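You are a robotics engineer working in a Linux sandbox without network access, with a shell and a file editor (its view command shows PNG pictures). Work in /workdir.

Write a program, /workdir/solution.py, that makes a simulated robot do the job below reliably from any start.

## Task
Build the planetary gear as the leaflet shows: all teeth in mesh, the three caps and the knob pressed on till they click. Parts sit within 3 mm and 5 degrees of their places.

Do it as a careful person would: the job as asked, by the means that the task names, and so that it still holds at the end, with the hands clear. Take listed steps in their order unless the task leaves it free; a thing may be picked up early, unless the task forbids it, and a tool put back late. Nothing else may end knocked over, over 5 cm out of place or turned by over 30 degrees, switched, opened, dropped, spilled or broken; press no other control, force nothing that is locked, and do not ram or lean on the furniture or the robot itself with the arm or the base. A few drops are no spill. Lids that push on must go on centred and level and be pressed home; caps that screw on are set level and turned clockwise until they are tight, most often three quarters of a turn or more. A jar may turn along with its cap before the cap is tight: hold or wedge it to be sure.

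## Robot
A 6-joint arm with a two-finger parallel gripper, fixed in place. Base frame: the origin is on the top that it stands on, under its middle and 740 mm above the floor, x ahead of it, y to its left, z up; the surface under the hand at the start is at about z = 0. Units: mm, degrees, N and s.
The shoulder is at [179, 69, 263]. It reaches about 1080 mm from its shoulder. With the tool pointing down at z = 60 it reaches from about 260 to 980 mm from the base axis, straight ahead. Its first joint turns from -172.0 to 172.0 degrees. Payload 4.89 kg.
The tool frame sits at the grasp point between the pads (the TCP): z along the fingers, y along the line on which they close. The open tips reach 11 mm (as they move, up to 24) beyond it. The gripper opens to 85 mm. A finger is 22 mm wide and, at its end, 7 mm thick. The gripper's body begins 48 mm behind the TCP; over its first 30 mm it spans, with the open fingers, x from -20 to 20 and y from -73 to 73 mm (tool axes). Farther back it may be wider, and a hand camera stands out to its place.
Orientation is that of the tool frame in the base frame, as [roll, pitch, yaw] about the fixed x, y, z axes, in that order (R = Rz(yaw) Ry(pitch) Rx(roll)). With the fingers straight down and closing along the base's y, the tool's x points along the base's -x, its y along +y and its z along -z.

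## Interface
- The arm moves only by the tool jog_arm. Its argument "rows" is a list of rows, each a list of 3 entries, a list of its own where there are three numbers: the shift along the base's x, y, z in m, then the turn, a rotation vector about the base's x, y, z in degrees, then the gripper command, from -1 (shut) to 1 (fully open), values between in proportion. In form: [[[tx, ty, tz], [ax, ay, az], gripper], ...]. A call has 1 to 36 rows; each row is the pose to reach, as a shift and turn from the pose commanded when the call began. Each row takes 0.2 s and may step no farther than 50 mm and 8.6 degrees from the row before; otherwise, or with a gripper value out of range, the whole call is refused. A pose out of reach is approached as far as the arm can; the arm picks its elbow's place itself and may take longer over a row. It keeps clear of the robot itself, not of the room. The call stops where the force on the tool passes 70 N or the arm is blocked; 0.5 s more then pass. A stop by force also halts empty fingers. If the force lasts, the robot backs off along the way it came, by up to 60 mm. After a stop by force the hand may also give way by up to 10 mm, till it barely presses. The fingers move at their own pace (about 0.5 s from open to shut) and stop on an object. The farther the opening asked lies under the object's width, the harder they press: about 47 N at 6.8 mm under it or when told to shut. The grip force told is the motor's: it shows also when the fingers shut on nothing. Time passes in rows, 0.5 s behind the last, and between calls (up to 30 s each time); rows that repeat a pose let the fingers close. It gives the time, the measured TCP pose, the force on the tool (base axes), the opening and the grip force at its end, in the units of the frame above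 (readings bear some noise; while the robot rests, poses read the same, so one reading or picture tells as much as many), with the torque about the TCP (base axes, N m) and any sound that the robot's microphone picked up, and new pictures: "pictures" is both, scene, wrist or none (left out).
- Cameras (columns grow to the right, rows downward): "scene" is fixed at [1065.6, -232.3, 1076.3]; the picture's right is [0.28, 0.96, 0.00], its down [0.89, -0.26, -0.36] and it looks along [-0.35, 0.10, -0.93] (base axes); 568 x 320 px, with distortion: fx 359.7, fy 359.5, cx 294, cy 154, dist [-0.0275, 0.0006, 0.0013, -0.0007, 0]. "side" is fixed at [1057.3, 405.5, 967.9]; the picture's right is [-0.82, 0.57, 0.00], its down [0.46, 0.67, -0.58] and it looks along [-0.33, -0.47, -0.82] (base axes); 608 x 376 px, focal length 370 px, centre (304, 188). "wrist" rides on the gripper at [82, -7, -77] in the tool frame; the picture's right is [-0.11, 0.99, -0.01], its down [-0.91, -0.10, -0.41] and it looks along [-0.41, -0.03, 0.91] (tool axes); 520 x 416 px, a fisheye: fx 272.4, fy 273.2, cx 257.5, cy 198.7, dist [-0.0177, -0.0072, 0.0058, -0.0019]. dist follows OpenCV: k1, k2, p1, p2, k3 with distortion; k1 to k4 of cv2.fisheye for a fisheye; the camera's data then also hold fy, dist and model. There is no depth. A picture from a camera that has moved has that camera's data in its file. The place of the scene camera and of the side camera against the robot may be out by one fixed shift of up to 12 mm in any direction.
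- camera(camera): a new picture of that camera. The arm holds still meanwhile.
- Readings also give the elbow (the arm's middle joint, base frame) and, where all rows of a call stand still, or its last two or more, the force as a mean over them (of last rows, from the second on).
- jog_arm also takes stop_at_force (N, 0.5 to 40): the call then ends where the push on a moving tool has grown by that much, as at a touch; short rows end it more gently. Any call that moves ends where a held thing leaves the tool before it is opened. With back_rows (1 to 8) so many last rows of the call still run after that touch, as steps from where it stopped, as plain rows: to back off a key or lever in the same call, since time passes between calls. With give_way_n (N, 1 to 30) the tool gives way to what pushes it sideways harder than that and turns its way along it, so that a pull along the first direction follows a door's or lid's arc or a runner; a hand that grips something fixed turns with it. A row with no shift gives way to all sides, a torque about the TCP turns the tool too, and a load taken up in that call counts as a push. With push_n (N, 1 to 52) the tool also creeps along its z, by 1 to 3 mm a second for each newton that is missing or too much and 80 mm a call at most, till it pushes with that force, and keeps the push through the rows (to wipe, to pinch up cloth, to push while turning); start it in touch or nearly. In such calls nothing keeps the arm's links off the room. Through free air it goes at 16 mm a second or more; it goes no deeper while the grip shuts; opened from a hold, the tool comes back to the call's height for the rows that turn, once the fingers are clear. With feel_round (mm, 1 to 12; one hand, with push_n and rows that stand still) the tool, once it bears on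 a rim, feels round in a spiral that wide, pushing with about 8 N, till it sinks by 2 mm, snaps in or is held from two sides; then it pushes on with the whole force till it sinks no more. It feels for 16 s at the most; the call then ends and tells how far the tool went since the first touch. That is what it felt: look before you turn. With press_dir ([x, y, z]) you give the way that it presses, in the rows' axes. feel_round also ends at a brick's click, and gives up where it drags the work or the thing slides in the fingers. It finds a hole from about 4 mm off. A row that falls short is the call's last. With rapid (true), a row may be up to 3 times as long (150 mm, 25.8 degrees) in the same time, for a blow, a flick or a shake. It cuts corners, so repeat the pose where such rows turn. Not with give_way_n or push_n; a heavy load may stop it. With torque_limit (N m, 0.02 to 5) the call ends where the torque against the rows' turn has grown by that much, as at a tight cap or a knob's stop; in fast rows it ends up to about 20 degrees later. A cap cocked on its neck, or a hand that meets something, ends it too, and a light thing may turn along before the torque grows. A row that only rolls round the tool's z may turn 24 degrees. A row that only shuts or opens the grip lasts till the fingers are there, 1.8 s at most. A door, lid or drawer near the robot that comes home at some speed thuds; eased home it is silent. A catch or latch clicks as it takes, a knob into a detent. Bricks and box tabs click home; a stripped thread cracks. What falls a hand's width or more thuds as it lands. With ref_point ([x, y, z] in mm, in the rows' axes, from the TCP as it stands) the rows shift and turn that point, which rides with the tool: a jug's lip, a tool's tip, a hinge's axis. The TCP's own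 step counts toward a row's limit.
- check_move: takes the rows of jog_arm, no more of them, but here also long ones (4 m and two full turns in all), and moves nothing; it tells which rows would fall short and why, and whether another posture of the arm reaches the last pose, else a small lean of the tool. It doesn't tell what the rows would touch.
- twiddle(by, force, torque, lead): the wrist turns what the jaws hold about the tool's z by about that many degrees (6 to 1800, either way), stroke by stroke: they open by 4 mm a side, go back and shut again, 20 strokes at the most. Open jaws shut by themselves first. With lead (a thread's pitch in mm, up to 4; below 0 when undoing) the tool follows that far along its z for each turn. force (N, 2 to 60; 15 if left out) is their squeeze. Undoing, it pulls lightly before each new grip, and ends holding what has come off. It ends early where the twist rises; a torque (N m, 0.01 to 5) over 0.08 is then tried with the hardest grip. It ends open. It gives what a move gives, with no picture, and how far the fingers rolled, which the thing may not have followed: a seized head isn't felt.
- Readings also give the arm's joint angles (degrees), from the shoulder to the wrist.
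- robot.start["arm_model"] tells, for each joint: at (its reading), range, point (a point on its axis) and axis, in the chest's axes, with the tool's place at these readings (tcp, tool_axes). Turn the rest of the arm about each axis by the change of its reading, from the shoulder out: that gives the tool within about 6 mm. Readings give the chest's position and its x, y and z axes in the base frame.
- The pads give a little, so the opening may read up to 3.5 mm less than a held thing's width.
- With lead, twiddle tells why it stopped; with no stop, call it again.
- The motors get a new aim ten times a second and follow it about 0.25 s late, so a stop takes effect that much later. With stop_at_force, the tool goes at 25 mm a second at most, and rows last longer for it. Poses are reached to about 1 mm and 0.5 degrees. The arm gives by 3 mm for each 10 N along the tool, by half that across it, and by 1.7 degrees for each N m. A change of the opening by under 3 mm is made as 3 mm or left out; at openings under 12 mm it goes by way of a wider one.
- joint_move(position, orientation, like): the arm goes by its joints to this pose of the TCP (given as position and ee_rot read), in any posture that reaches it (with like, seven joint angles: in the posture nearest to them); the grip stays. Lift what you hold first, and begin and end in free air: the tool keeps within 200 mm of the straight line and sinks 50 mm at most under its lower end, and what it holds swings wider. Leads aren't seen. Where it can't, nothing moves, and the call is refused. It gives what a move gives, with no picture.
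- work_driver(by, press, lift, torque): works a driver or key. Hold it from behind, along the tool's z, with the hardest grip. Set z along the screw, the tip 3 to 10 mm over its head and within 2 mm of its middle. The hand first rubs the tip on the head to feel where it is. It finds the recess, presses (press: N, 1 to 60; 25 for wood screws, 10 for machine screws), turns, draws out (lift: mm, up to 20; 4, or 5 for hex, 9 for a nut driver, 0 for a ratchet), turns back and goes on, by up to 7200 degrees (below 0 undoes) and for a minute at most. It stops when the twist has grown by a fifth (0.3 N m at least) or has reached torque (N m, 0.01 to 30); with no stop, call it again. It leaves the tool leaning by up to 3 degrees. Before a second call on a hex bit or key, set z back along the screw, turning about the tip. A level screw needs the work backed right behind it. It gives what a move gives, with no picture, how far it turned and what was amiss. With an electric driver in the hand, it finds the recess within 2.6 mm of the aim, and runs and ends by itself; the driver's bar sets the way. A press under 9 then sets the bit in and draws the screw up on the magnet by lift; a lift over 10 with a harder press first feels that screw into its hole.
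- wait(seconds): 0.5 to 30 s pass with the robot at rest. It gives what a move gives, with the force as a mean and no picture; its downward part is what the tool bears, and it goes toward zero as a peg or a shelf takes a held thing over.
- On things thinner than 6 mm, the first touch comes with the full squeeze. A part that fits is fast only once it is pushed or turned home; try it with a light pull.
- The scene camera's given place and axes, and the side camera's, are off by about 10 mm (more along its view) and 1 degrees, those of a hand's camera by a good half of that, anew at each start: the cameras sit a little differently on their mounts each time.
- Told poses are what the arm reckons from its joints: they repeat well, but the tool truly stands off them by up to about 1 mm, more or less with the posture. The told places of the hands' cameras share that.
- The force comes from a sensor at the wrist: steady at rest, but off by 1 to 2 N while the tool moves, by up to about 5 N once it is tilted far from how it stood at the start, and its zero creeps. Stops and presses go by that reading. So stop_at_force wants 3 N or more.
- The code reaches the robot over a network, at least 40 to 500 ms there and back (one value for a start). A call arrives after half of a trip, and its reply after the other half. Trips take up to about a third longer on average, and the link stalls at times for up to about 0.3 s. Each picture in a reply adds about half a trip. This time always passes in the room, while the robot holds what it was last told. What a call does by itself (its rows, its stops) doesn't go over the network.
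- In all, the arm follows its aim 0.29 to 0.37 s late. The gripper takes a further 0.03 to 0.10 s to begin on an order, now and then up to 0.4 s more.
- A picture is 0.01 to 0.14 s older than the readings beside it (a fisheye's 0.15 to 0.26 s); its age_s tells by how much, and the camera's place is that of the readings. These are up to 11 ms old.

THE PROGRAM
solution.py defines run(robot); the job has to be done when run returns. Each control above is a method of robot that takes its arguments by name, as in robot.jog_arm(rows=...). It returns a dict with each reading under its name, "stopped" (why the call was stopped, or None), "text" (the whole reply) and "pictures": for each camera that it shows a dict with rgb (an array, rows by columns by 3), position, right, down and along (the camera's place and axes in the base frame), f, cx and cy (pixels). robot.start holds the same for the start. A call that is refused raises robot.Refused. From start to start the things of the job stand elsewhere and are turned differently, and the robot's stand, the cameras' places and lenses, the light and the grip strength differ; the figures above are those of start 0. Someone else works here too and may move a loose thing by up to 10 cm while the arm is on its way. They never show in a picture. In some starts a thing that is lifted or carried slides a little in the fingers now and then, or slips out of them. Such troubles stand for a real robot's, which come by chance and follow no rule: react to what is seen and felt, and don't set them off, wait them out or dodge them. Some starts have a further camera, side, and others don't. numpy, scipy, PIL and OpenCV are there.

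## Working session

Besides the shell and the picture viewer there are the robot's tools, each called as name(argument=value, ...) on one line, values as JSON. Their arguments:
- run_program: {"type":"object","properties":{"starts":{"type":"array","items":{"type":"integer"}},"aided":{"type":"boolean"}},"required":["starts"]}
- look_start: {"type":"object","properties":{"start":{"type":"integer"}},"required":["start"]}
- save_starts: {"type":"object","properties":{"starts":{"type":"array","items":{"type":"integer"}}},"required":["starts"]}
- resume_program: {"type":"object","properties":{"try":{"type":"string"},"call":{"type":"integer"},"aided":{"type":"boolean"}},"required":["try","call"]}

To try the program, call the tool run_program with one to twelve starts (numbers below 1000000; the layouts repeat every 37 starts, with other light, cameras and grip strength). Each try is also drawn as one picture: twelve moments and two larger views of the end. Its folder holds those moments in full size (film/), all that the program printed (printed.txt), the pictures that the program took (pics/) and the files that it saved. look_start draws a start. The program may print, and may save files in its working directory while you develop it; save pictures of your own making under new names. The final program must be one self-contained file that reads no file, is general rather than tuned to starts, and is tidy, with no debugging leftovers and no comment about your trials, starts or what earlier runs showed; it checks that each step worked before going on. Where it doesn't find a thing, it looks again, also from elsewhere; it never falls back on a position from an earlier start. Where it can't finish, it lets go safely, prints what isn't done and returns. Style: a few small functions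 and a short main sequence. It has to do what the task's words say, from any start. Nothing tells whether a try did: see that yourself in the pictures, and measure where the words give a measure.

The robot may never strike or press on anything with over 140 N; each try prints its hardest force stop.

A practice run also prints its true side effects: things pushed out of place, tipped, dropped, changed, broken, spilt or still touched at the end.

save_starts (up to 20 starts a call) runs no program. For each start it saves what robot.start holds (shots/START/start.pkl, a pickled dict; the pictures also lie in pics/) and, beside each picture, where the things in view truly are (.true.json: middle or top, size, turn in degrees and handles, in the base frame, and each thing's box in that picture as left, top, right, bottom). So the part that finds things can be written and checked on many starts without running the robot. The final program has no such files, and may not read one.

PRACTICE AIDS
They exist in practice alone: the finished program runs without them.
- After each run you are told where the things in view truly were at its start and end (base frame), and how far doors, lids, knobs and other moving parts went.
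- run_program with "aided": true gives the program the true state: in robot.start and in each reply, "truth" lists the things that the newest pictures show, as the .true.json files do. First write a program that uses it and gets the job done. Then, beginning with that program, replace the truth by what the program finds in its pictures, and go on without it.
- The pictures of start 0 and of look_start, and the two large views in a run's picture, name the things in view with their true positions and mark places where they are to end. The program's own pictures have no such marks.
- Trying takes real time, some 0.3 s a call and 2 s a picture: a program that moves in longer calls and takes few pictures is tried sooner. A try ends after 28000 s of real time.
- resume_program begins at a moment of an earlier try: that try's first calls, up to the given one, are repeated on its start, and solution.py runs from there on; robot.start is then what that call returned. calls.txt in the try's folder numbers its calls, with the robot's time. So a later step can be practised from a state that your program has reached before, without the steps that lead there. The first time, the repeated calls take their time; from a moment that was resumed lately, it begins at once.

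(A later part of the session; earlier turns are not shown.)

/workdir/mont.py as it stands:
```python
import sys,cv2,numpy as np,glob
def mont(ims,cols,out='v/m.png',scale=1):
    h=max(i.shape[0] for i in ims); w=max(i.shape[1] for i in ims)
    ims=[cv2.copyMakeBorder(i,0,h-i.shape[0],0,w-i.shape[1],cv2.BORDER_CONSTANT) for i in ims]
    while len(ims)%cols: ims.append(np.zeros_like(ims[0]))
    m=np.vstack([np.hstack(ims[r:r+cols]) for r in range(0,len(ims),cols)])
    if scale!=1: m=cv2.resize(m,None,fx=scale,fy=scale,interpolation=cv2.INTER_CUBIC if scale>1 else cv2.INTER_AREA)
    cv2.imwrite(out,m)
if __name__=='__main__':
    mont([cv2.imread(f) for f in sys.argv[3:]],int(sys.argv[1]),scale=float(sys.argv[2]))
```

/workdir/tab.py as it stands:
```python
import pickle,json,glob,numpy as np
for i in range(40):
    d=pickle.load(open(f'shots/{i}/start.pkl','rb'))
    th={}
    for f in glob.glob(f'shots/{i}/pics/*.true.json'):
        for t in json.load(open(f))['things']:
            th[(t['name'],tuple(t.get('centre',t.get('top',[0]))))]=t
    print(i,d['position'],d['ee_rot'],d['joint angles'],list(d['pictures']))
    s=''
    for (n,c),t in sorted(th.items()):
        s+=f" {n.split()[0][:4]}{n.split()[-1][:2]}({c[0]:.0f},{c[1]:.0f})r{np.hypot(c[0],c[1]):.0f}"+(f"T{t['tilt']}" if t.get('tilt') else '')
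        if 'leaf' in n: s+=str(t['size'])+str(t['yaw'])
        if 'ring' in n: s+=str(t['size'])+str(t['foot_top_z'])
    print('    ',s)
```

```bash
cd /workdir && cat ex/arm0.py ex/e4.py; python3 tab.py 2>/dev/null | head -60
```

```text
import pickle
np.set_printoptions(suppress=True,precision=2,linewidth=170)
def ps(p): return f"({p[0,3]:.2f},{p[1,3]:.2f},{p[2,3]:.2f}) yaw {yaw_of(p):.1f} tilt {tilt_of(p):.1f}"
STD=('stopped','text','t','position','ee_rot','force','torque','finger_gap','grip_force','joint angles','elbow','chest position','chest axes','pictures','truth',"joints allow a turn about the tool's z of")
class Arm0:
    def __init__(s,robot):
        s.r=robot; s.take(robot.start); s.aim=s.pose; s.g=min(1,s.gap/42.5-1); s.err=np.eye(4); s.shots=[]
    def take(s,L):
        s.L=L; s.pose=frame(L['position']); s.pose[:3,:3]=Rotation.from_euler('xyz',L['ee_rot'],degrees=True).as_matrix(); s.gap=L['finger_gap']
    def rows(s,poses): return [[(d[:3]/1000).tolist(),d[3:].tolist(),s.g] for d in (step_between(s.aim,p) for p in poses)]
    def jog(s,poses,**kw):
        s.take(s.r.jog_arm(rows=s.rows(poses),**kw)); d=step_between(poses[-1],s.pose)
        s.aim=nudged(poses[-1],d*.5) if norm(d)<2 and not s.L['stopped'] else s.pose
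    def say(s,tag=''):
        L=s.L; print(tag,'t',L['t'],L['position'],L['ee_rot'],'F',L['force'],'gap',L['finger_gap'],L['grip_force'],(L['stopped'] or '')[:45],{k:v for k,v in L.items() if k not in STD and 'stopped' not in k} or '')
    def follow(s,poses,gap=None,hold=0,tag=None,**kw):
        if gap is not None: s.g=float(np.clip(gap/42.5-1,-1,1))
        poses=list(poses)+[poses[-1]]*hold
        while len(poses)>20:
            s.jog(poses[:18]); poses=poses[18:]
        s.jog(poses,**kw)
        if tag or s.L['stopped']: s.say(tag)
    def line(s,goal,step=40,**kw):
        d=step_between(s.pose,goal); n=int(max(norm(d[:3])/step,norm(d[3:])/8))+1
        s.follow([nudged(s.pose,d*k/n) for k in range(1,n+1)],**kw)
    def swing(s,goal,**kw):
        a,b=to_posture(s.pose),to_posture(goal); n=1
        while True:
            P=[from_posture(a+(b-a)*k/n) for k in range(n+1)]; D=np.array([step_between(p,q) for p,q in zip(P,P[1:])])
            if norm(D[:,:3],axis=1).max()<45 and norm(D[:,3:],axis=1).max()<7.5: break
            n+=1
        s.follow(P[1:],**kw)
    def settle(s,goal,tol=.2,show=False):
        for k in range(5):
            d=step_between(s.pose,goal)
            if show: print('   ',d)
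            if norm(d[:2])<tol and abs(d[2])<.4 and norm(d[3:])<.4: break
            s.follow([goal])
    def view(s,name=''):
        s.follow([s.aim],pictures='wrist'); s.shots.append((name,s.L)); pickle.dump(s.shots,open('shots.pkl','wb'))
        return View(s.L['pictures']['wrist'],s.pose,s.gap,s.err)
def run(robot):
    a=Arm0(robot); a.err=frame((-1.34,3.0,-0.9),(.42,0,-.07)); s=1.058; K=kit_shapes(s); plate=frame((301.82,-519.4,7.55),(0,0,1.7)); table=plate[2,3]-12*s
    def truth(kind,p):
        T=[t for t in a.L['truth'] if kind in t['name'] and (kind!='planet' or 'gear' in t['name'])]
        if T: t=min(T,key=lambda t:norm(np.array(t['centre'][:2])-p[:2,3])); return (t['centre'],t['yaw'],t['tilt'],t['foot_top_z'])
    G={'ring':(69,17.7,5.5),'planet':(0,20,15.5),'sun':(0,14,28),'carrier':(27,18,1.5),'cap':(0,16,3),'knob':(0,45.5,9)}
    def pick(kind,xy,yaw):
        off,w,tip=G[kind]; a.line(raised(a.pose,125-a.pose[2,3]))
        a.swing(frame((*xy,table+120),(0,0,yaw))@frame((40 if kind!='carrier' else -90,0,0))@DOWN,gap=85); v=a.view(kind)
        P=refine([v],K[kind],search(v,K[kind],turns_of(K[kind],frame((*xy,table))),5),(5,5,0,0,0,5))
        def grasp(P):
            h=tip*s+tip_reach(w*s)
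            if kind=='ring':
                y=yaw+wrapped(yaw_of(P)+180/42-90-yaw,360/42); return frame(P[:3,3],(0,0,y))@frame((0,off*s,h))@DOWN
            if kind=='carrier':
                y=yaw+wrapped(yaw_of(P)+180-yaw,120); return frame(P[:3,3],(0,0,y))@frame((-38*s,0,h+1),(0,-6,0))@DOWN
            return frame(P[:3,3]+(0,0,h),(0,0,yaw))@DOWN
        a.swing(raised(grasp(P),K[kind].height-tip+12),gap=w*s+22); v2=a.view(kind)
        P=refine([v,v2],K[kind],P,(5,5,1,0,0,5)); print(kind,ps(P),v2.agreement(K[kind],P),truth(kind,P))
        g=grasp(P); a.line(g,step=12); a.follow([g],gap=0,hold=1,tag='grip'); held=inv(a.pose)@P
        a.line(raised(g,70 if kind not in('knob','carrier','cap') else 100),step=20); return check(kind,held)
    def check(kind,held):
        v=a.view('held '+kind); P=refine([v],K[kind],a.pose@held,(2,2,.3,.5,.5,3)); print('  in hand',step_between(a.pose@held,P),round(v.agreement(K[kind],P),2),ps(P),truth(kind,P),a.gap,a.L['grip_force'])
        return inv(a.pose)@P
    def put(kind,held,seat,above,yaw,press=0):
        per=K[kind].period or .01; goal=seat@inv(held); d=wrapped(yaw+180-yaw_of(goal)); seat=seat@spin(d-wrapped(d,per))
        a.swing(raised(seat@inv(held),max(above+25,a.pose[2,3]-goal[2,3]))); a.line(raised(seat@inv(held),above+5),step=15)
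        held=check(kind,held); goal=seat@inv(held); a.line(raised(goal,above+2)); a.settle(raised(goal,above+2))
        a.line(raised(goal,-4),step=2.6,stop_at_force=6,tag='down'); print('   left',step_between(goal,a.pose))
        if press:
            for k in range(6):
                a.take(robot.jog_arm(rows=[[[0,0,-.003],[0,0,0],a.g]])); a.say('press'); 
            a.take(robot.jog_arm(rows=[[[0,0,.012],[0,0,0],a.g]])); a.say('back'); a.aim=a.pose
        a.follow([a.aim],gap=a.gap+10,hold=1,tag='open'); a.line(raised(a.pose,60),step=15); a.follow([a.aim],gap=85); v=a.view('seated '+kind)
        P=refine([v],K[kind],seat,(1,1,1,0,0,5)); print('  seated',step_between(seat,P),round(v.agreement(K[kind],P),2),ps(P),truth(kind,P)); return P
    ring=put('ring',pick('ring',(457,-206),-60),plate,48*s,-28.3)
    for ang,xy in zip(AXLE_ANGLES,[(455,-616),(448,-765),(189,-663)]):
        th=yaw_of(plate)+ang; seat=frame(apply(plate,[*polar(40.5*s,ang),0]),(0,0,th+(yaw_of(ring)-th)*42/15))
        P=put('planet',pick('planet',xy,-30),seat,47*s,-60)
    put('sun',pick('sun',(120,-625),-60),frame(plate[:3,3],(0,0,th+15-(yaw_of(P)-th-180)*15/12)),22*s,-60)
    put('carrier',pick('carrier',(395,-894),-30),raised(plate,27*s),41*s,-60)
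    for ang,xy in zip(AXLE_ANGLES,[(272,-314),(358,-380),(296,-378)]):
        put('cap',pick('cap',xy,-90),plate@frame((*polar(40.5*s,ang),37*s)),10*s,ang,press=1)
    put('knob',pick('knob',(308,-782),-60),raised(plate,58*s),10*s,-60,press=1)
    a.line(raised(a.pose,80))
0 [453.0, -408.4, 329.8] [-179.9, 0.0, -179.9] [-59.8, 10.0, 0.0, 96.3, 106.4, 90.0, -59.8] ['scene', 'wrist', 'side']
      axleca(571,-173)r597 axleca(645,-206)r677 axleca(818,-100)r824 drivkn(524,62)r528 planca(606,334)r692 plange(665,136)r679 plange(748,91)r754 plange(748,312)r810 ringge(602,-367)r705[149.0, 149.0, 13.0][0.0, 13.0] sunge(839,28)r839
1 [356.2, 435.6, 302.2] [180.0, 0.0, -179.9] [41.0, 5.9, 0.0, 105.3, 111.2, 90.0, 40.9] ['scene', 'wrist', 'side']
      axleca(761,51)r763 axleca(872,54)r874 axleca(899,239)r930 drivkn(910,557)r1067 gearle(461,272)r535[414.0, 190.0, 262.0]83.0 planca(674,509)r845 plange(626,331)r708 plange(783,319)r845 plange(805,622)r1017 ringge(683,-172)r704[153.0, 153.0, 14.0][-7.0, 7.0] sunge(686,33)r687
2 [460.7, 145.0, 320.8] [-180.0, 0.0, 180.0] [1.5, -9.4, 0.0, 117.1, 107.8, 90.0, 1.5] ['scene', 'wrist', 'side']
      axleca(233,-228)r326 axleca(665,-204)r696 axleca(855,-155)r869 drivkn(540,-345)r641 planca(341,-6)r341 plange(82,-249)r262 plange(336,-147)r367 plange(931,-199)r952 ringge(766,-301)r823[147.0, 147.0, 13.0][-6.0, 7.0] sunge(538,-48)r540
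3 [551.0, -190.1, 286.7] [180.0, 0.0, -180.0] [-35.9, 6.7, 0.0, 106.8, 113.5, 90.0, -35.9] ['scene', 'wrist', 'side']
      axleca(594,-144)r611 axleca(729,0)r729 axleca(742,-344)r818 drivkn(494,-103)r505 gearle(530,-570)r778[442.0, 203.0, 279.0]178.0 planca(259,-232)r348 plange(359,-389)r529 plange(408,-234)r470 plange(447,-419)r613 ringge(876,-349)r943[166.0, 166.0, 15.0][-3.0, 12.0] sunge(585,-433)r728
4 [274.3, -388.1, 305.4] [-180.0, 0.0, -180.0] [-78.7, -6.0, 0.0, 116.6, 110.6, 90.0, -78.7] ['scene', 'wrist', 'side']
      axleca(525,-310)r610 axleca(567,-327)r655 axleca(684,-324)r757 drivkn(717,39)r718 gearle(370,-155)r401[388.0, 178.0, 245.0]90.0 planca(539,47)r541 plange(723,159)r740 plange(783,-203)r809 plange(830,-24)r830 ringge(580,-540)r792[164.0, 164.0, 15.0][0.0, 15.0] sunge(864,-323)r922
5 [464.9, -290.7, 296.5] [180.0, 0.0, 180.0] [-51.3, 2.4, 0.0, 110.0, 112.3, 90.0, -51.3] ['scene', 'wrist', 'side']
      axleca(296,-452)r540 axleca(618,-389)r730 axleca(885,-33)r886 drivkn(728,-115)r737 gearle(607,-513)r795[427.0, 196.0, 270.0]-175.0 planca(420,8)r420 plange(273,-268)r383 plange(508,-78)r514 plange(549,-359)r656 ringge(836,-252)r873[155.0, 155.0, 14.0][-10.0, 4.0] sunge(433,-238)r494
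6 [218.8, 395.7, 349.2] [-180.0, 0.0, -179.8] [49.8, -10.4, 0.0, 113.7, 103.3, 90.0, 49.7] ['scene', 'wrist', 'side']
      axleca(149,763)r777 axleca(213,963)r986 axleca(341,611)r700 drivkn(250,279)r375 gearle(494,599)r776[417.0, 191.0, 264.0]-83.0 planca(374,182)r416 plange(26,366)r367 plange(59,589)r592 plange(89,157)r180 ringge(271,826)r869[166.0, 166.0, 15.0][-6.0, 9.0] sunge(335,413)r532
7 [-317.7, -707.8, 439.7] [180.0, 0.0, -180.0] [-127.7, 50.7, 0.0, 16.9, 67.5, 90.0, -127.7] ['scene', 'wrist', 'side']
      axleca(289,-829)r878 axleca(290,-723)r779 axleca(344,-561)r658 drivkn(183,-707)r730T4 planca(-23,-276)r277 plange(30,-608)r609 plange(57,-489)r492 plange(210,-345)r404 ringge(427,-794)r902[149.0, 149.0, 13.0][-7.0, 6.0] sunge(149,-470)r493
8 [352.6, 488.5, 327.2] [180.0, -0.1, -180.0] [45.5, 10.6, 0.0, 95.9, 106.4, 89.9, 45.4] ['scene', 'wrist', 'side']
      axleca(825,-10)r825 axleca(907,-26)r907 axleca(963,56)r965 drivkn(822,640)r1042 gearle(469,235)r525[394.0, 181.0, 249.0]87.0 planca(908,194)r928 plange(668,504)r837 plange(733,417)r843 plange(831,413)r928 ringge(672,-12)r672[163.0, 163.0, 15.0][-9.0, 6.0] sunge(847,56)r849
9 [502.1, -5.7, 272.3] [-180.0, 0.0, 180.0] [-18.4, -4.1, 0.0, 120.2, 116.1, 90.0, -18.4] ['scene', 'wrist', 'side']
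      axleca(882,371)r957 axleca(915,260)r951 axleca(975,-39)r976 drivkn(949,354)r1013 gearle(470,256)r535[450.0, 206.0, 284.0]85.0 planca(602,618)r863 plange(848,583)r1029 plange(883,-185)r902 plange(910,425)r1004 ringge(691,-7)r691[154.0, 154.0, 14.0][-4.0, 9.0] sunge(882,93)r887
10 [506.3, -151.4, 268.4] [180.0, 0.0, 180.0] [-35.3, 0.3, 0.0, 116.6, 116.9, 90.0, -35.3] ['scene', 'wrist', 'side']
      axleca(678,-218)r712 axleca(748,-312)r810 axleca(869,-289)r916 drivkn(553,41)r555 gearle(398,-22)r399[422.0, 194.0, 267.0]84.0 planca(583,277)r645 plange(615,94)r622 plange(775,200)r800 plange(802,309)r859 ringge(563,-372)r675[162.0, 162.0, 15.0][-7.0, 8.0] sunge(817,-90)r822
11 [474.3, -12.0, 273.3] [-179.9, 0.1, -179.9] [-20.5, -8.4, 0.0, 123.8, 115.5, 90.0, -20.6] ['scene', 'wrist', 'side']
      axleca(612,-358)r709 axleca(714,-250)r757 axleca(746,-342)r821 drivkn(475,-77)r481 planca(266,-375)r460 plange(291,-243)r379 plange(473,49)r476 plange(483,-350)r596 ringge(874,-188)r894[157.0, 157.0, 14.0][-8.0, 6.0] sunge(728,-182)r750
12 [392.9, -395.6, 287.1] [-180.0, 0.0, -179.9] [-65.0, 5.4, 0.0, 108.2, 113.6, 90.0, -65.0] ['scene', 'wrist', 'side']
      axleca(526,-135)r543 axleca(697,-128)r709 axleca(730,-117)r739 drivkn(708,435)r831 planca(626,270)r682 plange(570,417)r706 plange(842,24)r842 plange(860,164)r875 ringge(675,-332)r752[152.0, 152.0, 14.0][-4.0, 9.0] sunge(878,-156)r892
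13 [512.2, 151.1, 302.5] [-180.0, 0.0, -180.0] [2.1, -1.0, 0.0, 112.4, 111.4, 90.0, 2.1] ['scene', 'wrist', 'side']
      axleca(776,358)r855 axleca(813,-75)r816 axleca(829,174)r847 drivkn(645,414)r766 gearle(440,304)r535[391.0, 179.0, 247.0]80.0 planca(667,585)r887 plange(769,426)r879 plange(863,624)r1065 plange(885,438)r987 ringge(625,-78)r630[148.0, 148.0, 13.0][-8.0, 5.0] sunge(781,126)r791
14 [465.0, 303.0, 313.0] [180.0, -0.1, -180.0] [21.4, 2.5, 0.0, 107.2, 109.7, 89.9, 21.4] ['scene', 'wrist', 'side']
      axleca(665,175)r688 axleca(700,172)r721 axleca(790,203)r816 drivkn(854,503)r991 gearle(392,308)r499[411.0, 189.0, 260.0]94.0 planca(654,504)r826 plange(544,214)r585 plange(577,659)r876 plange(821,392)r910 ringge(610,3)r610[163.0, 163.0, 15.0][-9.0, 5.0] sunge(741,79)r745
15 [411.5, 171.2, 319.6] [180.0, 0.0, -180.0] [5.9, -14.8, 0.0, 121.4, 106.6, 90.0, 5.9] ['scene', 'wrist', 'side']
      axleca(704,129)r716 axleca(877,327)r936 axleca(938,104)r944 drivkn(931,525)r1069 gearle(445,171)r477[401.0, 184.0, 254.0]88.0 planca(599,611)r856 plange(579,457)r738 plange(780,568)r965 plange(830,688)r1078 ringge(698,-48)r700[161.0, 161.0, 14.0][-4.0, 10.0] sunge(863,174)r880
16 [517.5, 167.8, 294.1] [-180.0, 0.0, -179.9] [4.2, 0.9, 0.0, 111.8, 112.8, 90.0, 4.2] ['scene', 'wrist', 'side']
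      axleca(657,481)r814 axleca(846,235)r878 axleca(917,190)r936 drivkn(601,241)r648 gearle(425,234)r485[389.0, 178.0, 245.0]87.0 planca(763,435)r878 plange(628,367)r727 plange(752,586)r953 plange(861,98)r867 ringge(712,-55)r714[145.0, 145.0, 13.0][-4.0, 9.0] sunge(975,-109)r981
17 [468.0, 327.3, 342.4] [180.0, -0.1, -179.9] [23.8, 3.7, 0.0, 101.4, 105.0, 90.0, 23.8] ['scene', 'wrist', 'side']
      axleca(43,761)r762 axleca(50,532)r534 axleca(277,966)r1005 drivkn(323,316)r452 gearle(503,580)r768[393.0, 180.0, 248.0]-82.0 planca(-11,399)r399 plange(213,388)r443 plange(291,436)r524 plange(307,226)r381 ringge(254,796)r836[152.0, 152.0, 14.0][-4.0, 10.0] sunge(96,605)r613
18 [538.6, -14.7, 259.0] [-180.0, 0.0, -180.0] [-18.0, 2.0, 0.0, 116.4, 118.4, 90.0, -18.0] ['scene', 'wrist', 'side']
      axleca(571,417)r707 axleca(646,187)r673 axleca(833,27)r833 drivkn(616,154)r635 gearle(374,199)r424[431.0, 198.0, 272.0]92.0 planca(436,624)r761 plange(629,752)r980 plange(730,449)r857 plange(901,568)r1065 ringge(668,-95)r675[152.0, 152.0, 14.0][-2.0, 12.0] sunge(779,146)r793
19 [543.4, 149.4, 260.5] [-180.0, 0.0, 180.0] [1.8, 5.6, 0.0, 112.3, 117.9, 90.0, 1.8] ['scene', 'wrist', 'side']
      axleca(681,554)r878 axleca(782,303)r839 axleca(790,115)r798 drivkn(792,43)r793 gearle(383,221)r442[400.0, 183.0, 253.0]91.0 planca(546,453)r709 plange(539,74)r544 plange(556,323)r643 plange(806,376)r889 ringge(585,-66)r589[158.0, 158.0, 14.0][-10.0, 4.0] sunge(944,-59)r946
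20 [457.5, -13.3, 282.6] [180.0, 0.0, -180.0] [-21.6, -11.7, 0.0, 124.9, 113.3, 90.0, -21.6] ['scene', 'wrist', 'side']
      axleca(599,728)r943 axleca(631,120)r642 axleca(718,157)r735 drivkn(907,236)r937 gearle(425,302)r521[399.0, 183.0, 252.0]85.0 planca(516,600)r791 plange(620,494)r793 plange(667,625)r914 plange(817,423)r920 ringge(552,-34)r553[157.0, 157.0, 14.0][-3.0, 11.0] sunge(787,-89)r792
21 [464.9, 98.9, 273.3] [180.0, 0.0, -180.0] [-5.0, -8.0, 0.0, 123.5, 115.4, 90.0, -5.0] ['scene', 'wrist', 'side']
      axleca(680,700)r976 axleca(783,-35)r784 axleca(836,214)r863 drivkn(759,126)r769 gearle(412,311)r516[391.0, 180.0, 247.0]88.0 planca(659,537)r850 plange(640,421)r766 plange(808,425)r913 plange(856,341)r921 ringge(644,45)r646[158.0, 158.0, 14.0][-9.0, 5.0] sunge(544,349)r646
22 [189.7, -519.0, 334.8] [-180.0, 0.0, -180.0] [-90.5, 5.6, 0.0, 100.6, 106.2, 90.0, -90.5] ['scene', 'wrist', 'side']
      axleca(277,-854)r898 axleca(422,-799)r904 axleca(647,-619)r895 drivkn(567,-672)r879 gearle(263,-365)r450[455.0, 208.0, 287.0]43.0 planca(590,-431)r731 plange(611,-523)r804 plange(703,-408)r813 plange(818,-388)r905 ringge(176,-712)r733[156.0, 156.0, 14.0][-1.0, 13.0] sunge(124,-884)r893
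23 [434.1, -268.9, 300.6] [-180.0, 0.1, 179.9] [-52.6, -3.2, 0.0, 114.9, 111.7, 90.0, -52.5] ['scene', 'wrist', 'side']
      axleca(236,-142)r275 axleca(680,-193)r707 axleca(911,-219)r937 drivkn(452,-142)r474 gearle(510,-557)r755[435.0, 200.0, 275.0]-179.0 planca(105,-404)r417 plange(401,-399)r566 plange(584,-131)r599 plange(828,-265)r869 ringge(837,-399)r927[148.0, 148.0, 13.0][-4.0, 9.0] sunge(678,-135)r691
24 [416.9, 145.8, 263.3] [180.0, -0.1, 180.0] [1.9, -12.2, 0.0, 128.4, 116.1, 90.0, 1.8] ['scene', 'wrist', 'side']
      axleca(635,-369)r734 axleca(741,-59)r743 axleca(795,-137)r807 drivkn(277,-121)r302 planca(138,-307)r337 plange(260,-296)r394 plange(271,-388)r473 plange(331,-9)r331 ringge(824,-369)r903[151.0, 151.0, 14.0][-6.0, 8.0] sunge(700,-212)r731
25 [387.6, 229.1, 252.8] [180.0, 0.0, -180.0] [15.4, -9.2, 0.0, 127.8, 118.6, 90.0, 15.4] ['scene', 'wrist', 'side']
      axleca(704,752)r1030 axleca(811,317)r871 axleca(875,-21)r875 drivkn(551,209)r589 gearle(385,401)r556[392.0, 180.0, 247.0]91.0 planca(609,504)r791 plange(633,591)r866 plange(763,540)r935 plange(847,58)r849 ringge(589,1)r589[157.0, 157.0, 14.0][-10.0, 4.0] sunge(768,449)r890
26 [441.0, -157.1, 289.7] [180.0, 0.0, -179.9] [-41.4, -9.8, 0.0, 122.4, 112.6, 90.0, -41.5] ['scene', 'wrist', 'side']
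      axleca(610,-178)r635 axleca(645,-442)r782 axleca(792,-121)r801 drivkn(392,-236)r458 planca(226,-393)r453 plange(292,-107)r311 plange(366,-328)r491 plange(514,-458)r688 ringge(800,-336)r868[161.0, 161.0, 14.0][-9.0, 5.0] sunge(569,-146)r587
27 [507.4, -116.3, 312.3] [-179.9, 0.0, -180.0] [-31.4, -3.6, 0.0, 113.4, 109.8, 90.1, -31.4] ['scene', 'wrist', 'side']
      axleca(539,-282)r608 axleca(819,-22)r819 axleca(937,-128)r946 drivkn(372,-149)r401 gearle(583,-420)r719[449.0, 206.0, 283.0]175.0 planca(320,120)r342 plange(427,48)r430 plange(440,-260)r511 plange(643,-266)r696 ringge(797,-209)r824[167.0, 167.0, 15.0][0.0, 15.0] sunge(910,-67)r912
28 [536.1, 288.3, 251.5] [180.0, 0.1, -180.0] [17.3, 12.8, 0.0, 105.3, 118.1, 90.1, 17.3] ['scene', 'wrist', 'side']
      axleca(563,152)r583 axleca(837,-120)r846 axleca(941,138)r951 drivkn(596,304)r669 gearle(448,292)r535[426.0, 195.0, 269.0]85.0 planca(619,467)r775 plange(604,675)r906 plange(772,453)r895 plange(845,482)r973 ringge(618,55)r620[148.0, 148.0, 13.0][-8.0, 6.0] sunge(732,-33)r733
29 [449.2, 102.1, 278.5] [180.0, 0.0, 180.0] [-4.8, -10.7, 0.0, 124.8, 114.1, 90.0, -4.8] ['scene', 'wrist', 'side']
      axleca(864,2)r864 axleca(922,98)r927 axleca(926,142)r937 drivkn(616,240)r661 gearle(481,63)r485[397.0, 182.0, 251.0]89.0 planca(745,561)r933 plange(662,412)r780 plange(786,330)r852 plange(875,287)r921 ringge(760,-116)r769[149.0, 149.0, 13.0][-2.0, 11.0] sunge(842,-242)r876
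```

```bash
cd /workdir && python3 mont.py 3 1 shots/{0,1,6,7,15,22,23,33,24}/pics/000_scene.png; cat shots/1/pics/000_scene.true.json | head -60; ls runs/006_start33 runs/006_start33/film; cat runs/006_start33/printed.txt | cut -c1-220 | head -150
```

```text
{"time_s": 0.0, "things": [{"name": "ring gear", "centre": [683.0, -172.0, 0.0], "size": [153.0, 153.0, 14.0], "yaw": 49.0, "tilt": 0, "foot_top_z": [-7.0, 7.0], "box": [164, 200, 205, 241]}, {"name": "planet gear", "centre": [805.0, 622.0, 6.0], "size": [49.0, 49.0, 26.0], "yaw": -87.0, "tilt": 0, "foot_top_z": [-7.0, 18.0], "box": [358, 125, 370, 137]}, {"name": "planet gear", "centre": [783.0, 319.0, 6.0], "size": [49.0, 49.0, 26.0], "yaw": 43.0, "tilt": 0, "foot_top_z": [-7.0, 18.0], "box": [297, 162, 310, 174]}, {"name": "planet gear", "centre": [626.0, 331.0, 6.0], "size": [49.0, 49.0, 26.0], "yaw": 61.0, "tilt": 0, "foot_top_z": [-7.0, 18.0], "box": [276, 130, 288, 142]}, {"name": "sun gear", "centre": [686.0, 33.0, 26.0], "size": [41.0, 41.0, 67.0], "yaw": -141.0, "tilt": 0, "foot_top_z": [-7.0, 60.0], "box": [225, 185, 235, 195]}, {"name": "planet carrier", "centre": [674.0, 509.0, -2.0], "size": [86.0, 77.0, 10.0], "yaw": 21.0, "tilt": 0, "foot_top_z": [-7.0, 3.0], "box": [310, 115, 329, 135]}, {"name": "axle cap", "centre": [899.0, 239.0, 1.0], "size": [16.0, 16.0, 16.0], "yaw": -138.0, "tilt": 0, "foot_top_z": [-7.0, 9.0]}, {"name": "axle cap", "centre": [761.0, 51.0, 1.0], "size": [16.0, 16.0, 16.0], "yaw": -52.0, "tilt": 0, "foot_top_z": [-7.0, 9.0]}, {"name": "axle cap", "centre": [872.0, 54.0, 1.0], "size": [16.0, 16.0, 16.0], "yaw": -90.0, "tilt": 0, "foot_top_z": [-7.0, 9.0]}, {"name": "drive knob", "centre": [910.0, 557.0, 5.0], "size": [45.0, 45.0, 24.0], "yaw": -106.0, "tilt": 0, "foot_top_z":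 [-7.0, 16.0], "box": [363, 153, 375, 164]}, {"name": "gear leaflet", "centre": [461.0, 272.0, 124.0], "size": [414.0, 190.0, 262.0], "yaw": 83.0, "tilt": 0, "foot_top_z": [-7.0, 255.0], "box": [180, 44, 301, 156]}]}runs/006_start33:
calls.txt
film
film.png
pics
printed.txt
shots.pkl
solution.py

runs/006_start33/film:
00_0s.png
01_23s.png
02_43s.png
03_68s.png
04_91s.png
05_111s.png
06_142s.png
07_168s.png
08_210s.png
09_261s.png
10_306s.png
11_364s.png
ring (457.77,-206.64,-4.86) yaw 6.7 tilt 0.0 0.3844628539125943 ([457.0, -206.0, 2.0], 110.0, 0, [-5.0, 10.0])
grip t 11.1 [521.8, -172.3, 24.9] [179.9, 0.3, 118.1] F [-0.6, -0.5, 0.2] gap 18.5 38.1  
  in hand [-0.11 -0.42 -0.07 -0.45 -0.22 -0.41] 0.4 (457.49,-206.77,65.43) yaw 6.3 tilt 0.3 ([457.0, -206.0, 72.0], 110.0, 0, [64.0, 80.0]) 18.5 37.2
  in hand [-0.09 -0.31 -0.03  0.04 -0.   -0.18] 0.38 (301.58,-519.54,63.32) yaw 35.9 tilt 0.2 ([302.0, -519.0, 70.0], 140.0, 0, [62.0, 78.0]) 18.5 37.8
down t 33.6 [340.8, -457.3, 37.5] [-179.8, -0.1, 147.9] F [-0.9, -0.6, 1.1] gap 18.5 38.0 stopped in row 5: the force on the tool chang 
   left [ 0.36 -0.17  0.12 -0.28  0.08 -0.07]
open t 35.0 [340.8, -457.2, 37.4] [-179.8, -0.1, 147.9] F [-0.8, -0.2, 1.2] gap 28.8 0.0  {'mean force': [-0.89, -0.07, 1.0]}
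  seated [ 0.46  0.24  0.72 -0.   -0.    0.39] 0.34 (302.28,-519.16,8.27) yaw 36.4 tilt 0.0 ([302.0, -519.0, 15.0], 140.0, 0, [8.0, 22.0])
planet (454.86,-616.29,-5.18) yaw 4.8 tilt 0.0 0.34243718305461945 ([455.0, -616.0, 9.0], 29.0, 0, [-5.0, 22.0])
grip t 49.7 [455.1, -615.5, 34.8] [179.9, 0.1, 150.0] F [0.1, -0.6, 0.0] gap 21.2 38.4  
  in hand [ 0.18  1.02 -1.01 -0.23 -1.67  0.31] 0.37 (455.24,-615.77,64.61) yaw 5.1 tilt 1.7 ([455.0, -615.0, 77.0], 29.0, 0, [63.0, 91.0]) 21.2 38.7
  in hand [ 0.06 -0.06  0.02 -0.35  0.39 -0.46] 0.34 (344.87,-518.30,62.55) yaw -21.4 tilt 0.8 ([345.0, -518.0, 75.0], 3.0, 2, [60.0, 90.0]) 21.2 38.0
down t 68.9 [344.7, -519.3, 61.3] [179.9, -1.3, 123.9] F [0.8, -0.6, -0.6] gap 21.6 37.9 stopped in row 1: the force on the tool chang 
   left [-0.57 -0.08 12.8  -0.12 -0.23 -0.23]
open t 70.3 [344.4, -519.3, 62.2] [179.9, -1.3, 123.9] F [-0.3, 0.7, 0.3] gap 31.9 0.0  {'mean force': [-0.17, 0.55, 0.04]}
  seated [-0.36 -0.45  0.79 -0.   -0.   -1.61] 0.12 (344.29,-518.58,8.34) yaw -22.8 tilt 0.0 ([345.0, -518.0, 35.0], 2.0, 3, [19.0, 50.0])
planet (448.67,-765.62,-5.22) yaw 0.9 tilt 0.0 0.3414702873634462 ([448.0, -765.0, 9.0], -167.0, 0, [-5.0, 22.0])
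grip t 85.9 [447.9, -765.8, 35.2] [179.8, 0.0, 150.1] F [-0.1, -0.1, 0.4] gap 20.4 37.9  
  in hand [-0.12 -0.56 -0.06 -0.31 -0.88  0.2 ] 0.36 (449.81,-766.01,64.21) yaw 1.1 tilt 1.0 ([449.0, -765.0, 78.0], -167.0, 0, [64.0, 92.0]) 20.4 38.0
  in hand [ 0.15  0.43  0.62 -0.37 -0.56  0.18] 0.33 (279.59,-482.74,63.32) yaw -20.8 tilt 0.6 ([279.0, -482.0, 77.0], 171.0, 1, [62.0, 91.0]) 20.4 37.4
down t 105.9 [280.2, -484.1, 61.0] [-179.7, -1.3, 127.7] F [0.0, -0.9, -0.5] gap 20.4 38.3 stopped in row 1: the force on the tool chang 
   left [ 0.62 -0.64 13.58 -0.26 -0.07  0.08]
open t 107.3 [280.2, -484.1, 60.9] [-179.7, -1.4, 127.7] F [-0.3, -0.3, -0.3] gap 30.9 0.1  {'mean force': [-0.29, -0.32, -0.19]}
  seated [ 0.28 -0.88  0.88  0.    0.    0.07] 0.12 (279.59,-483.82,8.43) yaw -21.1 tilt 0.0 ([279.0, -483.0, 35.0], 171.0, 4, [19.0, 51.0])
planet (188.45,-664.19,-4.84) yaw 2.6 tilt 0.0 0.3399992607534767 ([189.0, -663.0, 9.0], 51.0, 0, [-5.0, 22.0])
grip t 121.8 [188.4, -664.3, 35.3] [180.0, 0.0, 149.9] F [-0.4, 0.0, 0.4] gap 20.8 37.3  
  in hand [ 0.25 -0.5  -0.44 -0.49 -1.02 -0.1 ] 0.34 (188.66,-664.24,65.32) yaw 2.5 tilt 1.1 ([189.0, -663.0, 79.0], 50.0, 0, [65.0, 93.0]) 20.8 37.9
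None t 126.4 [282.4, -557.0, 122.1] [180.0, -1.2, 126.4] F [0.0, 0.1, 0.0] gap 0.0 27.4 stopped in row 4: the held thing left the too 
  in hand [ 0.25  0.95 -0.45  1.83 -1.3   1.62] 0.06 (281.28,-556.34,62.28) yaw -19.3 tilt 2.5 ([244.0, -604.0, 22.0], -95.0, 176, [6.0, 38.0]) 0.0 26.9
down t 135.5 [282.8, -556.6, 80.0] [-177.8, -0.3, 124.5] F [-0.9, 0.9, 5.0] gap 0.0 26.5 stopped in row 1: the force on the tool passe {'stops so far': '1, the hardest at 78 N'}
   left [ 0.22  0.32 31.42 -0.07 -0.06 -0.07]
open t 137.3 [282.7, -556.5, 79.9] [-177.8, -0.1, 124.5] F [-0.6, -0.2, 0.9] gap 10.1 0.1  {'mean force': [-0.58, -0.4, 0.85], 'stops so far': '1, the hardest at 78 N'}
  seated [ 0.19 -1.08 -0.65  0.    0.   -3.09] 0.07 (281.69,-558.21,6.90) yaw -24.3 tilt 0.0 ([244.0, -604.0, 22.0], -95.0, 176, [6.0, 38.0])
sun (119.79,-626.36,-5.61) yaw 15.5 tilt 0.0 0.35487313124499487 ([120.0, -625.0, 31.0], 75.0, 0, [-5.0, 67.0])
grip t 152.1 [119.7, -626.5, 48.6] [179.8, 0.1, 119.6] F [0.3, 0.6, 3.9] gap 14.7 37.6  {'stops so far': '1, the hardest at 78 N'}
  in hand [ 0.32 -0.11  0.17 -0.51 -0.11 -0.04] 0.35 (120.13,-626.55,64.06) yaw 15.8 tilt 0.4 ([120.0, -626.0, 100.0], 76.0, 0, [64.0, 136.0]) 14.7 37.7
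  in hand [-0.26  0.2   0.33  0.21 -0.03 -0.57] 0.3 (301.17,-519.91,36.00) yaw 3.6 tilt 0.2 ([301.0, -519.0, 72.0], 64.0, 0, [36.0, 108.0]) 14.7 38.0
down t 163.7 [301.9, -519.9, 61.7] [179.5, -0.2, 109.3] F [-0.6, -0.2, 1.5] gap 14.7 38.5 stopped in row 12: the force on the tool chan {'stops so far': '1, the hardest at 78 N'}
   left [ 0.19 -0.05  0.45  0.07 -0.22  0.35]
open t 165.1 [301.9, -519.9, 61.7] [179.5, -0.2, 109.3] F [-0.5, -0.1, 0.8] gap 24.4 0.1  {'mean force': [-0.61, -0.13, 0.87], 'stops so far': '1, the hardest at 78 N'}
  seated [ 0.51 -0.44 -0.46 -0.    0.    0.56] 0.29 (302.33,-519.84,7.09) yaw 4.8 tilt 0.0 ([302.0, -519.0, 44.0], 65.0, 0, [8.0, 80.0])
carrier (394.62,-893.90,-5.44) yaw 48.6 tilt 0.0 0.5886131465783799 ([398.0, -904.0, 0.0], -161.0, 0, [-5.0, 5.0])
grip t 180.1 [354.5, -886.1, 21.5] [179.8, 6.1, 168.3] F [0.1, 0.1, 1.0] gap 19.1 37.8  {'stops so far': '1, the hardest at 78 N'}
  in hand [ 0.02 -0.11 -0.22  0.02 -0.76 -0.34] 0.6 (395.60,-893.49,94.14) yaw 48.9 tilt 0.7 ([398.0, -904.0, 100.0], -161.0, 0, [94.0, 106.0]) 19.1 37.4
  in hand [ 0.11 -0.34  0.06 -0.25 -0.22 -0.08] 0.62 (302.26,-520.08,84.97) yaw 1.6 tilt 0.5 ([296.0, -528.0, 91.0], 152.0, 0, [85.0, 96.0]) 19.1 37.4
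down t 199.0 [280.5, -485.3, 75.8] [180.0, 5.4, 121.7] F [0.7, -1.3, 1.4] gap 19.1 37.7 stopped in row 15: the force on the tool chan {'stops so far': '1, the hardest at 78 N'}
   left [ 0.31 -0.43 11.82 -0.31 -0.21 -0.1 ]
open t 200.4 [280.0, -484.7, 75.9] [179.9, 4.9, 121.7] F [-0.7, -0.8, 1.0] gap 29.6 0.1  {'mean force': [-0.16, -0.8, 0.95], 'stops so far': '1, the hardest at 78 N'}
  seated [-0.74  0.23 -0.67  0.    0.   -0.41] 0.11 (301.08,-519.17,35.44) yaw 1.3 tilt 0.0 ([297.0, -529.0, 49.0], 152.0, 6, [38.0, 61.0])
cap (272.23,-315.58,-6.24) yaw 1.6 tilt 0.0 0.6473046111735947 ([272.0, -314.0, 3.0], -3.0, 0, [-5.0, 12.0])
grip t 214.3 [272.4, -315.8, 21.0] [180.0, -0.1, 90.3] F [0.4, -0.8, 0.2] gap 16.8 37.8  {'stops so far': '1, the hardest at 78 N'}
  in hand [-0.11 -1.28 -0.87 -1.19 -0.05 -0.66] 0.59 (272.21,-316.76,92.69) yaw 0.4 tilt 1.4 ([272.0, -314.0, 103.0], -3.0, 0, [94.0, 112.0]) 16.8 37.5
  in hand [ 0.31 -0.07 -0.14 -0.03  0.16  0.55] 0.1 (345.13,-517.85,62.13) yaw 91.4 tilt 0.1 ([338.0, -516.0, 121.0], 68.0, 3, [112.0, 130.0]) 14.5 31.7
down t 226.8 [343.6, -517.8, 78.6] [-179.9, -1.3, 179.2] F [-0.1, -0.7, 1.2] gap 14.5 31.7 stopped in row 6: the force on the tool chang {'stops so far': '1, the hardest at 78 N'}
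   left [-0.19 -0.04  3.63 -0.08  0.17 -0.25]
press t 227.9 [343.6, -517.8, 78.6] [-179.9, -1.3, 179.3] F [-1.1, 1.6, 8.4] gap 14.5 32.0  {'stops so far': '1, the hardest at 78 N'}
press t 229.0 [343.6, -518.0, 78.5] [-179.8, -1.3, 179.3] F [-1.9, 3.4, 15.2] gap 14.5 31.5  {'stops so far': '1, the hardest at 78 N'}
press t 230.0 [343.6, -518.1, 78.4] [-179.9, -1.3, 179.3] F [-2.6, 6.3, 22.9] gap 14.5 31.8  {'stops so far': '1, the hardest at 78 N'}
press t 231.1 [343.6, -518.1, 78.4] [-179.9, -1.3, 179.3] F [-3.5, 8.5, 30.6] gap 14.5 31.2  {'stops so far': '1, the hardest at 78 N'}
press t 232.1 [343.6, -518.2, 78.4] [-179.9, -1.3, 179.3] F [-4.3, 10.7, 38.0] gap 14.5 31.7  {'stops so far': '1, the hardest at 78 N'}
press t 233.2 [343.5, -518.1, 78.4] [-179.7, -1.2, 179.3] F [-3.4, 10.1, 44.5] gap 14.5 31.5  {'stops so far': '1, the hardest at 78 N'}
back t 234.2 [343.5, -518.1, 78.5] [-179.7, -1.2, 179.3] F [-0.1, 1.3, 15.1] gap 14.5 31.5  {'stops so far': '1, the hardest at 78 N'}
open t 235.9 [343.5, -518.0, 78.4] [-179.9, -1.3, 179.2] F [0.1, -0.9, 0.8] gap 23.9 0.2  {'mean force': [0.05, -0.58, 0.95], 'stops so far': '1, the hardest at 78 N'}
  seated [-4.05 -1.42  2.08 -0.    0.    9.12] 0.24 (340.60,-519.55,48.78) yaw 99.7 tilt 0.0 ([336.0, -519.0, 64.0], 66.0, 8, [54.0, 74.0])
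cap (358.26,-381.29,-5.94) yaw -1.8 tilt 0.0 0.6236619959676524 ([358.0, -380.0, 3.0], 15.0, 0, [-5.0, 12.0])
grip t 251.2 [358.0, -381.3, 21.0] [179.9, 0.0, 90.4] F [-0.6, -0.5, 0.7] gap 16.4 38.1  {'stops so far': '1, the hardest at 78 N'}
  in hand [-0.18 -1.   -0.48 -1.   -0.13 -1.58] 0.44 (358.48,-382.35,94.38) yaw -3.9 tilt 1.1 ([358.0, -380.0, 104.0], 14.0, 0, [95.0, 112.0]) 16.4 37.9
  in hand [-0.36  0.05 -0.5  -0.3   0.02  0.15] 0.48 (279.18,-483.56,61.46) yaw -153.8 tilt 0.6 ([280.0, -484.0, 72.0], -136.0, 1, [63.0, 80.0]) 16.4 37.9
down t 269.9 [279.6, -483.5, 86.3] [179.9, -0.9, -60.2] F [0.2, -1.0, 1.4] gap 16.4 38.2 stopped in row 3: the force on the tool chang {'stops so far': '1, the hardest at 78 N'}
   left [-0.34  0.08 11.67 -0.27  0.16 -0.04]
press t 270.9 [279.5, -483.5, 86.0] [179.9, -0.8, -60.2] F [-0.4, 0.9, 7.0] gap 16.4 37.5  {'stops so far': '1, the hardest at 78 N'}
press t 272.0 [279.7, -483.7, 85.3] [179.9, -0.8, -60.2] F [0.0, 2.0, 13.9] gap 16.4 38.1  {'stops so far': '1, the hardest at 78 N'}
press t 273.0 [280.1, -484.0, 84.6] [-180.0, -0.9, -60.2] F [0.7, 1.4, 19.2] gap 16.8 38.1  {'stops so far': '1, the hardest at 78 N'}
press t 274.1 [280.0, -484.0, 84.4] [179.9, -1.1, -60.2] F [-0.4, 4.4, 27.1] gap 16.8 37.6  {'stops so far': '1, the hardest at 78 N'}
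press t 275.2 [279.5, -483.1, 75.2] [179.9, -1.1, -60.1] F [-1.3, 1.2, 11.5] gap 16.8 38.2  {'stops so far': '1, the hardest at 78 N'}
press t 276.2 [279.3, -482.9, 73.3] [179.9, -1.1, -60.1] F [-1.4, 2.3, 14.4] gap 16.8 38.3  {'stops so far': '1, the hardest at 78 N'}
back t 277.3 [279.6, -483.5, 79.8] [179.9, -0.9, -60.1] F [-0.1, -0.2, 0.3] gap 16.8 37.8  {'stops so far': '1, the hardest at 78 N'}
open t 278.7 [279.5, -483.6, 80.0] [179.9, -0.9, -60.2] F [-0.3, -0.8, 0.4] gap 27.3 0.0  {'mean force': [-0.3, -0.93, 0.48], 'stops so far': '1, the hardest at 78 N'}
  seated [-1.33  1.37 -2.02  0.   -0.    0.99] 0.43 (277.98,-481.57,44.68) yaw -152.8 tilt 0.0 ([279.0, -482.0, 56.0], -126.0, 0, [48.0, 65.0])
cap (296.35,-379.22,-5.70) yaw 3.0 tilt 0.0 0.5199500496213698 ([296.0, -378.0, 3.0], -100.0, 0, [-5.0, 12.0])
grip t 296.6 [296.6, -379.7, 21.5] [179.9, 0.2, 90.3] F [0.5, -0.8, 0.6] gap 16.4 37.8  {'stops so far': '1, the hardest at 78 N'}
  in hand [ 0.68 -0.03 -0.43 -0.2  -0.13  0.37] 0.41 (296.83,-379.05,93.97) yaw 3.4 tilt 0.2 ([297.0, -378.0, 103.0], -101.0, 0, [95.0, 112.0]) 16.4 37.6
  in hand [-0.4  -0.58 -0.77 -0.81  0.36 -4.84] 0.51 (281.20,-557.67,61.91) yaw -31.7 tilt 1.3 ([282.0, -556.0, 72.0], -131.0, 0, [63.0, 80.0]) 16.4 37.4
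down t 309.2 [280.5, -558.5, 74.2] [-179.8, -0.8, 64.7] F [0.1, -1.1, 1.0] gap 16.4 37.7 stopped in row 7: the force on the tool chang {'stops so far': '1, the hardest at 78 N'}
   left [-0.62 -1.24 -0.89 -0.02  0.17 -0.15]
press t 310.3 [280.6, -558.4, 74.0] [-179.9, -0.5, 64.6] F [-1.6, -2.4, 6.2] gap 16.4 37.3  {'stops so far': '1, the hardest at 78 N'}
press t 311.3 [280.6, -558.5, 73.9] [-179.9, -0.5, 64.6] F [-1.8, -0.4, 13.8] gap 16.4 38.4  {'stops so far': '1, the hardest at 78 N'}
press t 312.5 [280.7, -558.5, 73.0] [-179.9, -0.5, 64.7] F [-2.9, 1.8, 19.9] gap 16.4 37.5  {'heard': 'snap', 'stops so far': '1, the hardest at 78 N'}
press t 313.6 [280.5, -558.6, 73.0] [179.9, -0.6, 64.7] F [-2.8, 4.0, 26.5] gap 16.4 37.9  {'stops so far': '1, the hardest at 78 N'}
press t 314.6 [280.4, -558.7, 71.0] [179.8, -0.7, 64.8] F [-3.2, 4.3, 29.9] gap 16.4 37.5  {'stops so far': '1, the hardest at 78 N'}
press t 315.7 [280.3, -559.0, 70.1] [179.9, -0.6, 64.7] F [-5.2, 4.6, 34.4] gap 16.4 37.8  {'stops so far': '1, the hardest at 78 N'}
back t 316.8 [280.3, -559.0, 70.1] [179.8, -0.6, 64.7] F [-3.4, -4.7, 5.2] gap 16.4 38.2  {'stops so far': '1, the hardest at 78 N'}
open t 318.7 [280.2, -559.0, 70.1] [179.8, -0.6, 64.7] F [0.3, -1.0, 1.0] gap 26.5 0.1  {'mean force': [0.3, -0.84, 1.1], 'stops so far': '1, the hardest at 78 N'}
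  seated [-0.76 -1.34 -2.2  -0.    0.   -5.21] 0.39 (280.75,-558.47,44.49) yaw -32.1 tilt 0.0 ([281.0, -557.0, 55.0], -131.0, 0, [46.0, 63.0])
knob (308.35,-782.45,-5.55) yaw 0.6 tilt 0.0 0.39132462245791494 ([308.0, -782.0, 8.0], 86.0, 0, [-5.0, 20.0])
grip t 334.0 [308.5, -782.8, 25.3] [180.0, 0.3, 120.1] F [-0.7, -0.9, 0.2] gap 47.7 37.5  {'stops so far': '1, the hardest at 78 N'}
  in hand [ 1.05 -1.66 -0.95 -1.2  -0.46  5.39] 0.39 (308.84,-783.25,93.21) yaw 6.0 tilt 0.9 ([308.0, -781.0, 107.0], 86.0, 0, [94.0, 120.0]) 47.7 37.8
  in hand [ 0.35 -0.2  -0.56  0.08 -0.45 -1.77] 0.38 (302.48,-519.38,84.33) yaw 4.2 tilt 0.7 ([301.0, -517.0, 99.0], 86.0, 1, [86.0, 112.0]) 47.7 37.8
down t 349.5 [301.1, -518.7, 110.1] [-179.7, -1.1, 121.6] F [0.4, -0.4, 0.4] gap 47.7 37.6 stopped in row 4: the force on the tool chang {'stops so far': '1, the hardest at 78 N'}
   left [ 0.03 -0.17  8.81 -0.07  0.02 -0.16]
press t 350.6 [301.1, -519.0, 110.1] [-179.7, -1.0, 121.6] F [0.1, 1.1, 7.6] gap 47.7 37.6  {'stops so far': '1, the hardest at 78 N'}
press t 351.6 [301.2, -519.2, 110.1] [-179.7, -1.0, 121.6] F [-0.7, 2.9, 15.2] gap 47.7 37.4  {'stops so far': '1, the hardest at 78 N'}
press t 352.6 [301.1, -519.2, 110.0] [-179.8, -0.8, 121.6] F [-0.3, 3.6, 21.7] gap 47.7 37.9  {'stops so far': '1, the hardest at 78 N'}
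press t 353.7 [301.1, -519.2, 110.0] [-179.8, -0.7, 121.6] F [-0.6, 5.4, 29.1] gap 47.7 37.7  {'stops so far': '1, the hardest at 78 N'}
press t 354.8 [301.2, -519.4, 109.9] [-179.8, -0.7, 121.6] F [-1.2, 7.2, 36.1] gap 47.7 37.8  {'stops so far': '1, the hardest at 78 N'}
press t 355.8 [301.9, -519.9, 99.2] [-179.8, -0.8, 121.6] F [2.4, -1.1, 17.1] gap 47.7 38.0  {'heard': 'snap', 'stops so far': '1, the hardest at 78 N'}
back t 356.9 [301.8, -519.4, 103.3] [-179.8, -0.4, 121.6] F [3.7, -3.3, -2.7] gap 47.7 37.4  {'stops so far': '1, the hardest at 78 N'}
open t 358.4 [301.0, -518.8, 104.6] [-179.9, -1.1, 121.6] F [0.3, -0.8, -0.4] gap 58.4 0.2  {'mean force': [0.9, -0.97, -0.66], 'stops so far': '1, the hardest at 78 N'}
  seated [ 0.11 -0.5  -0.15 -0.   -0.   -1.06] 0.39 (301.93,-519.90,68.77) yaw 4.8 tilt 0.0 ([302.0, -519.0, 82.0], 88.0, 0, [69.0, 95.0])
```

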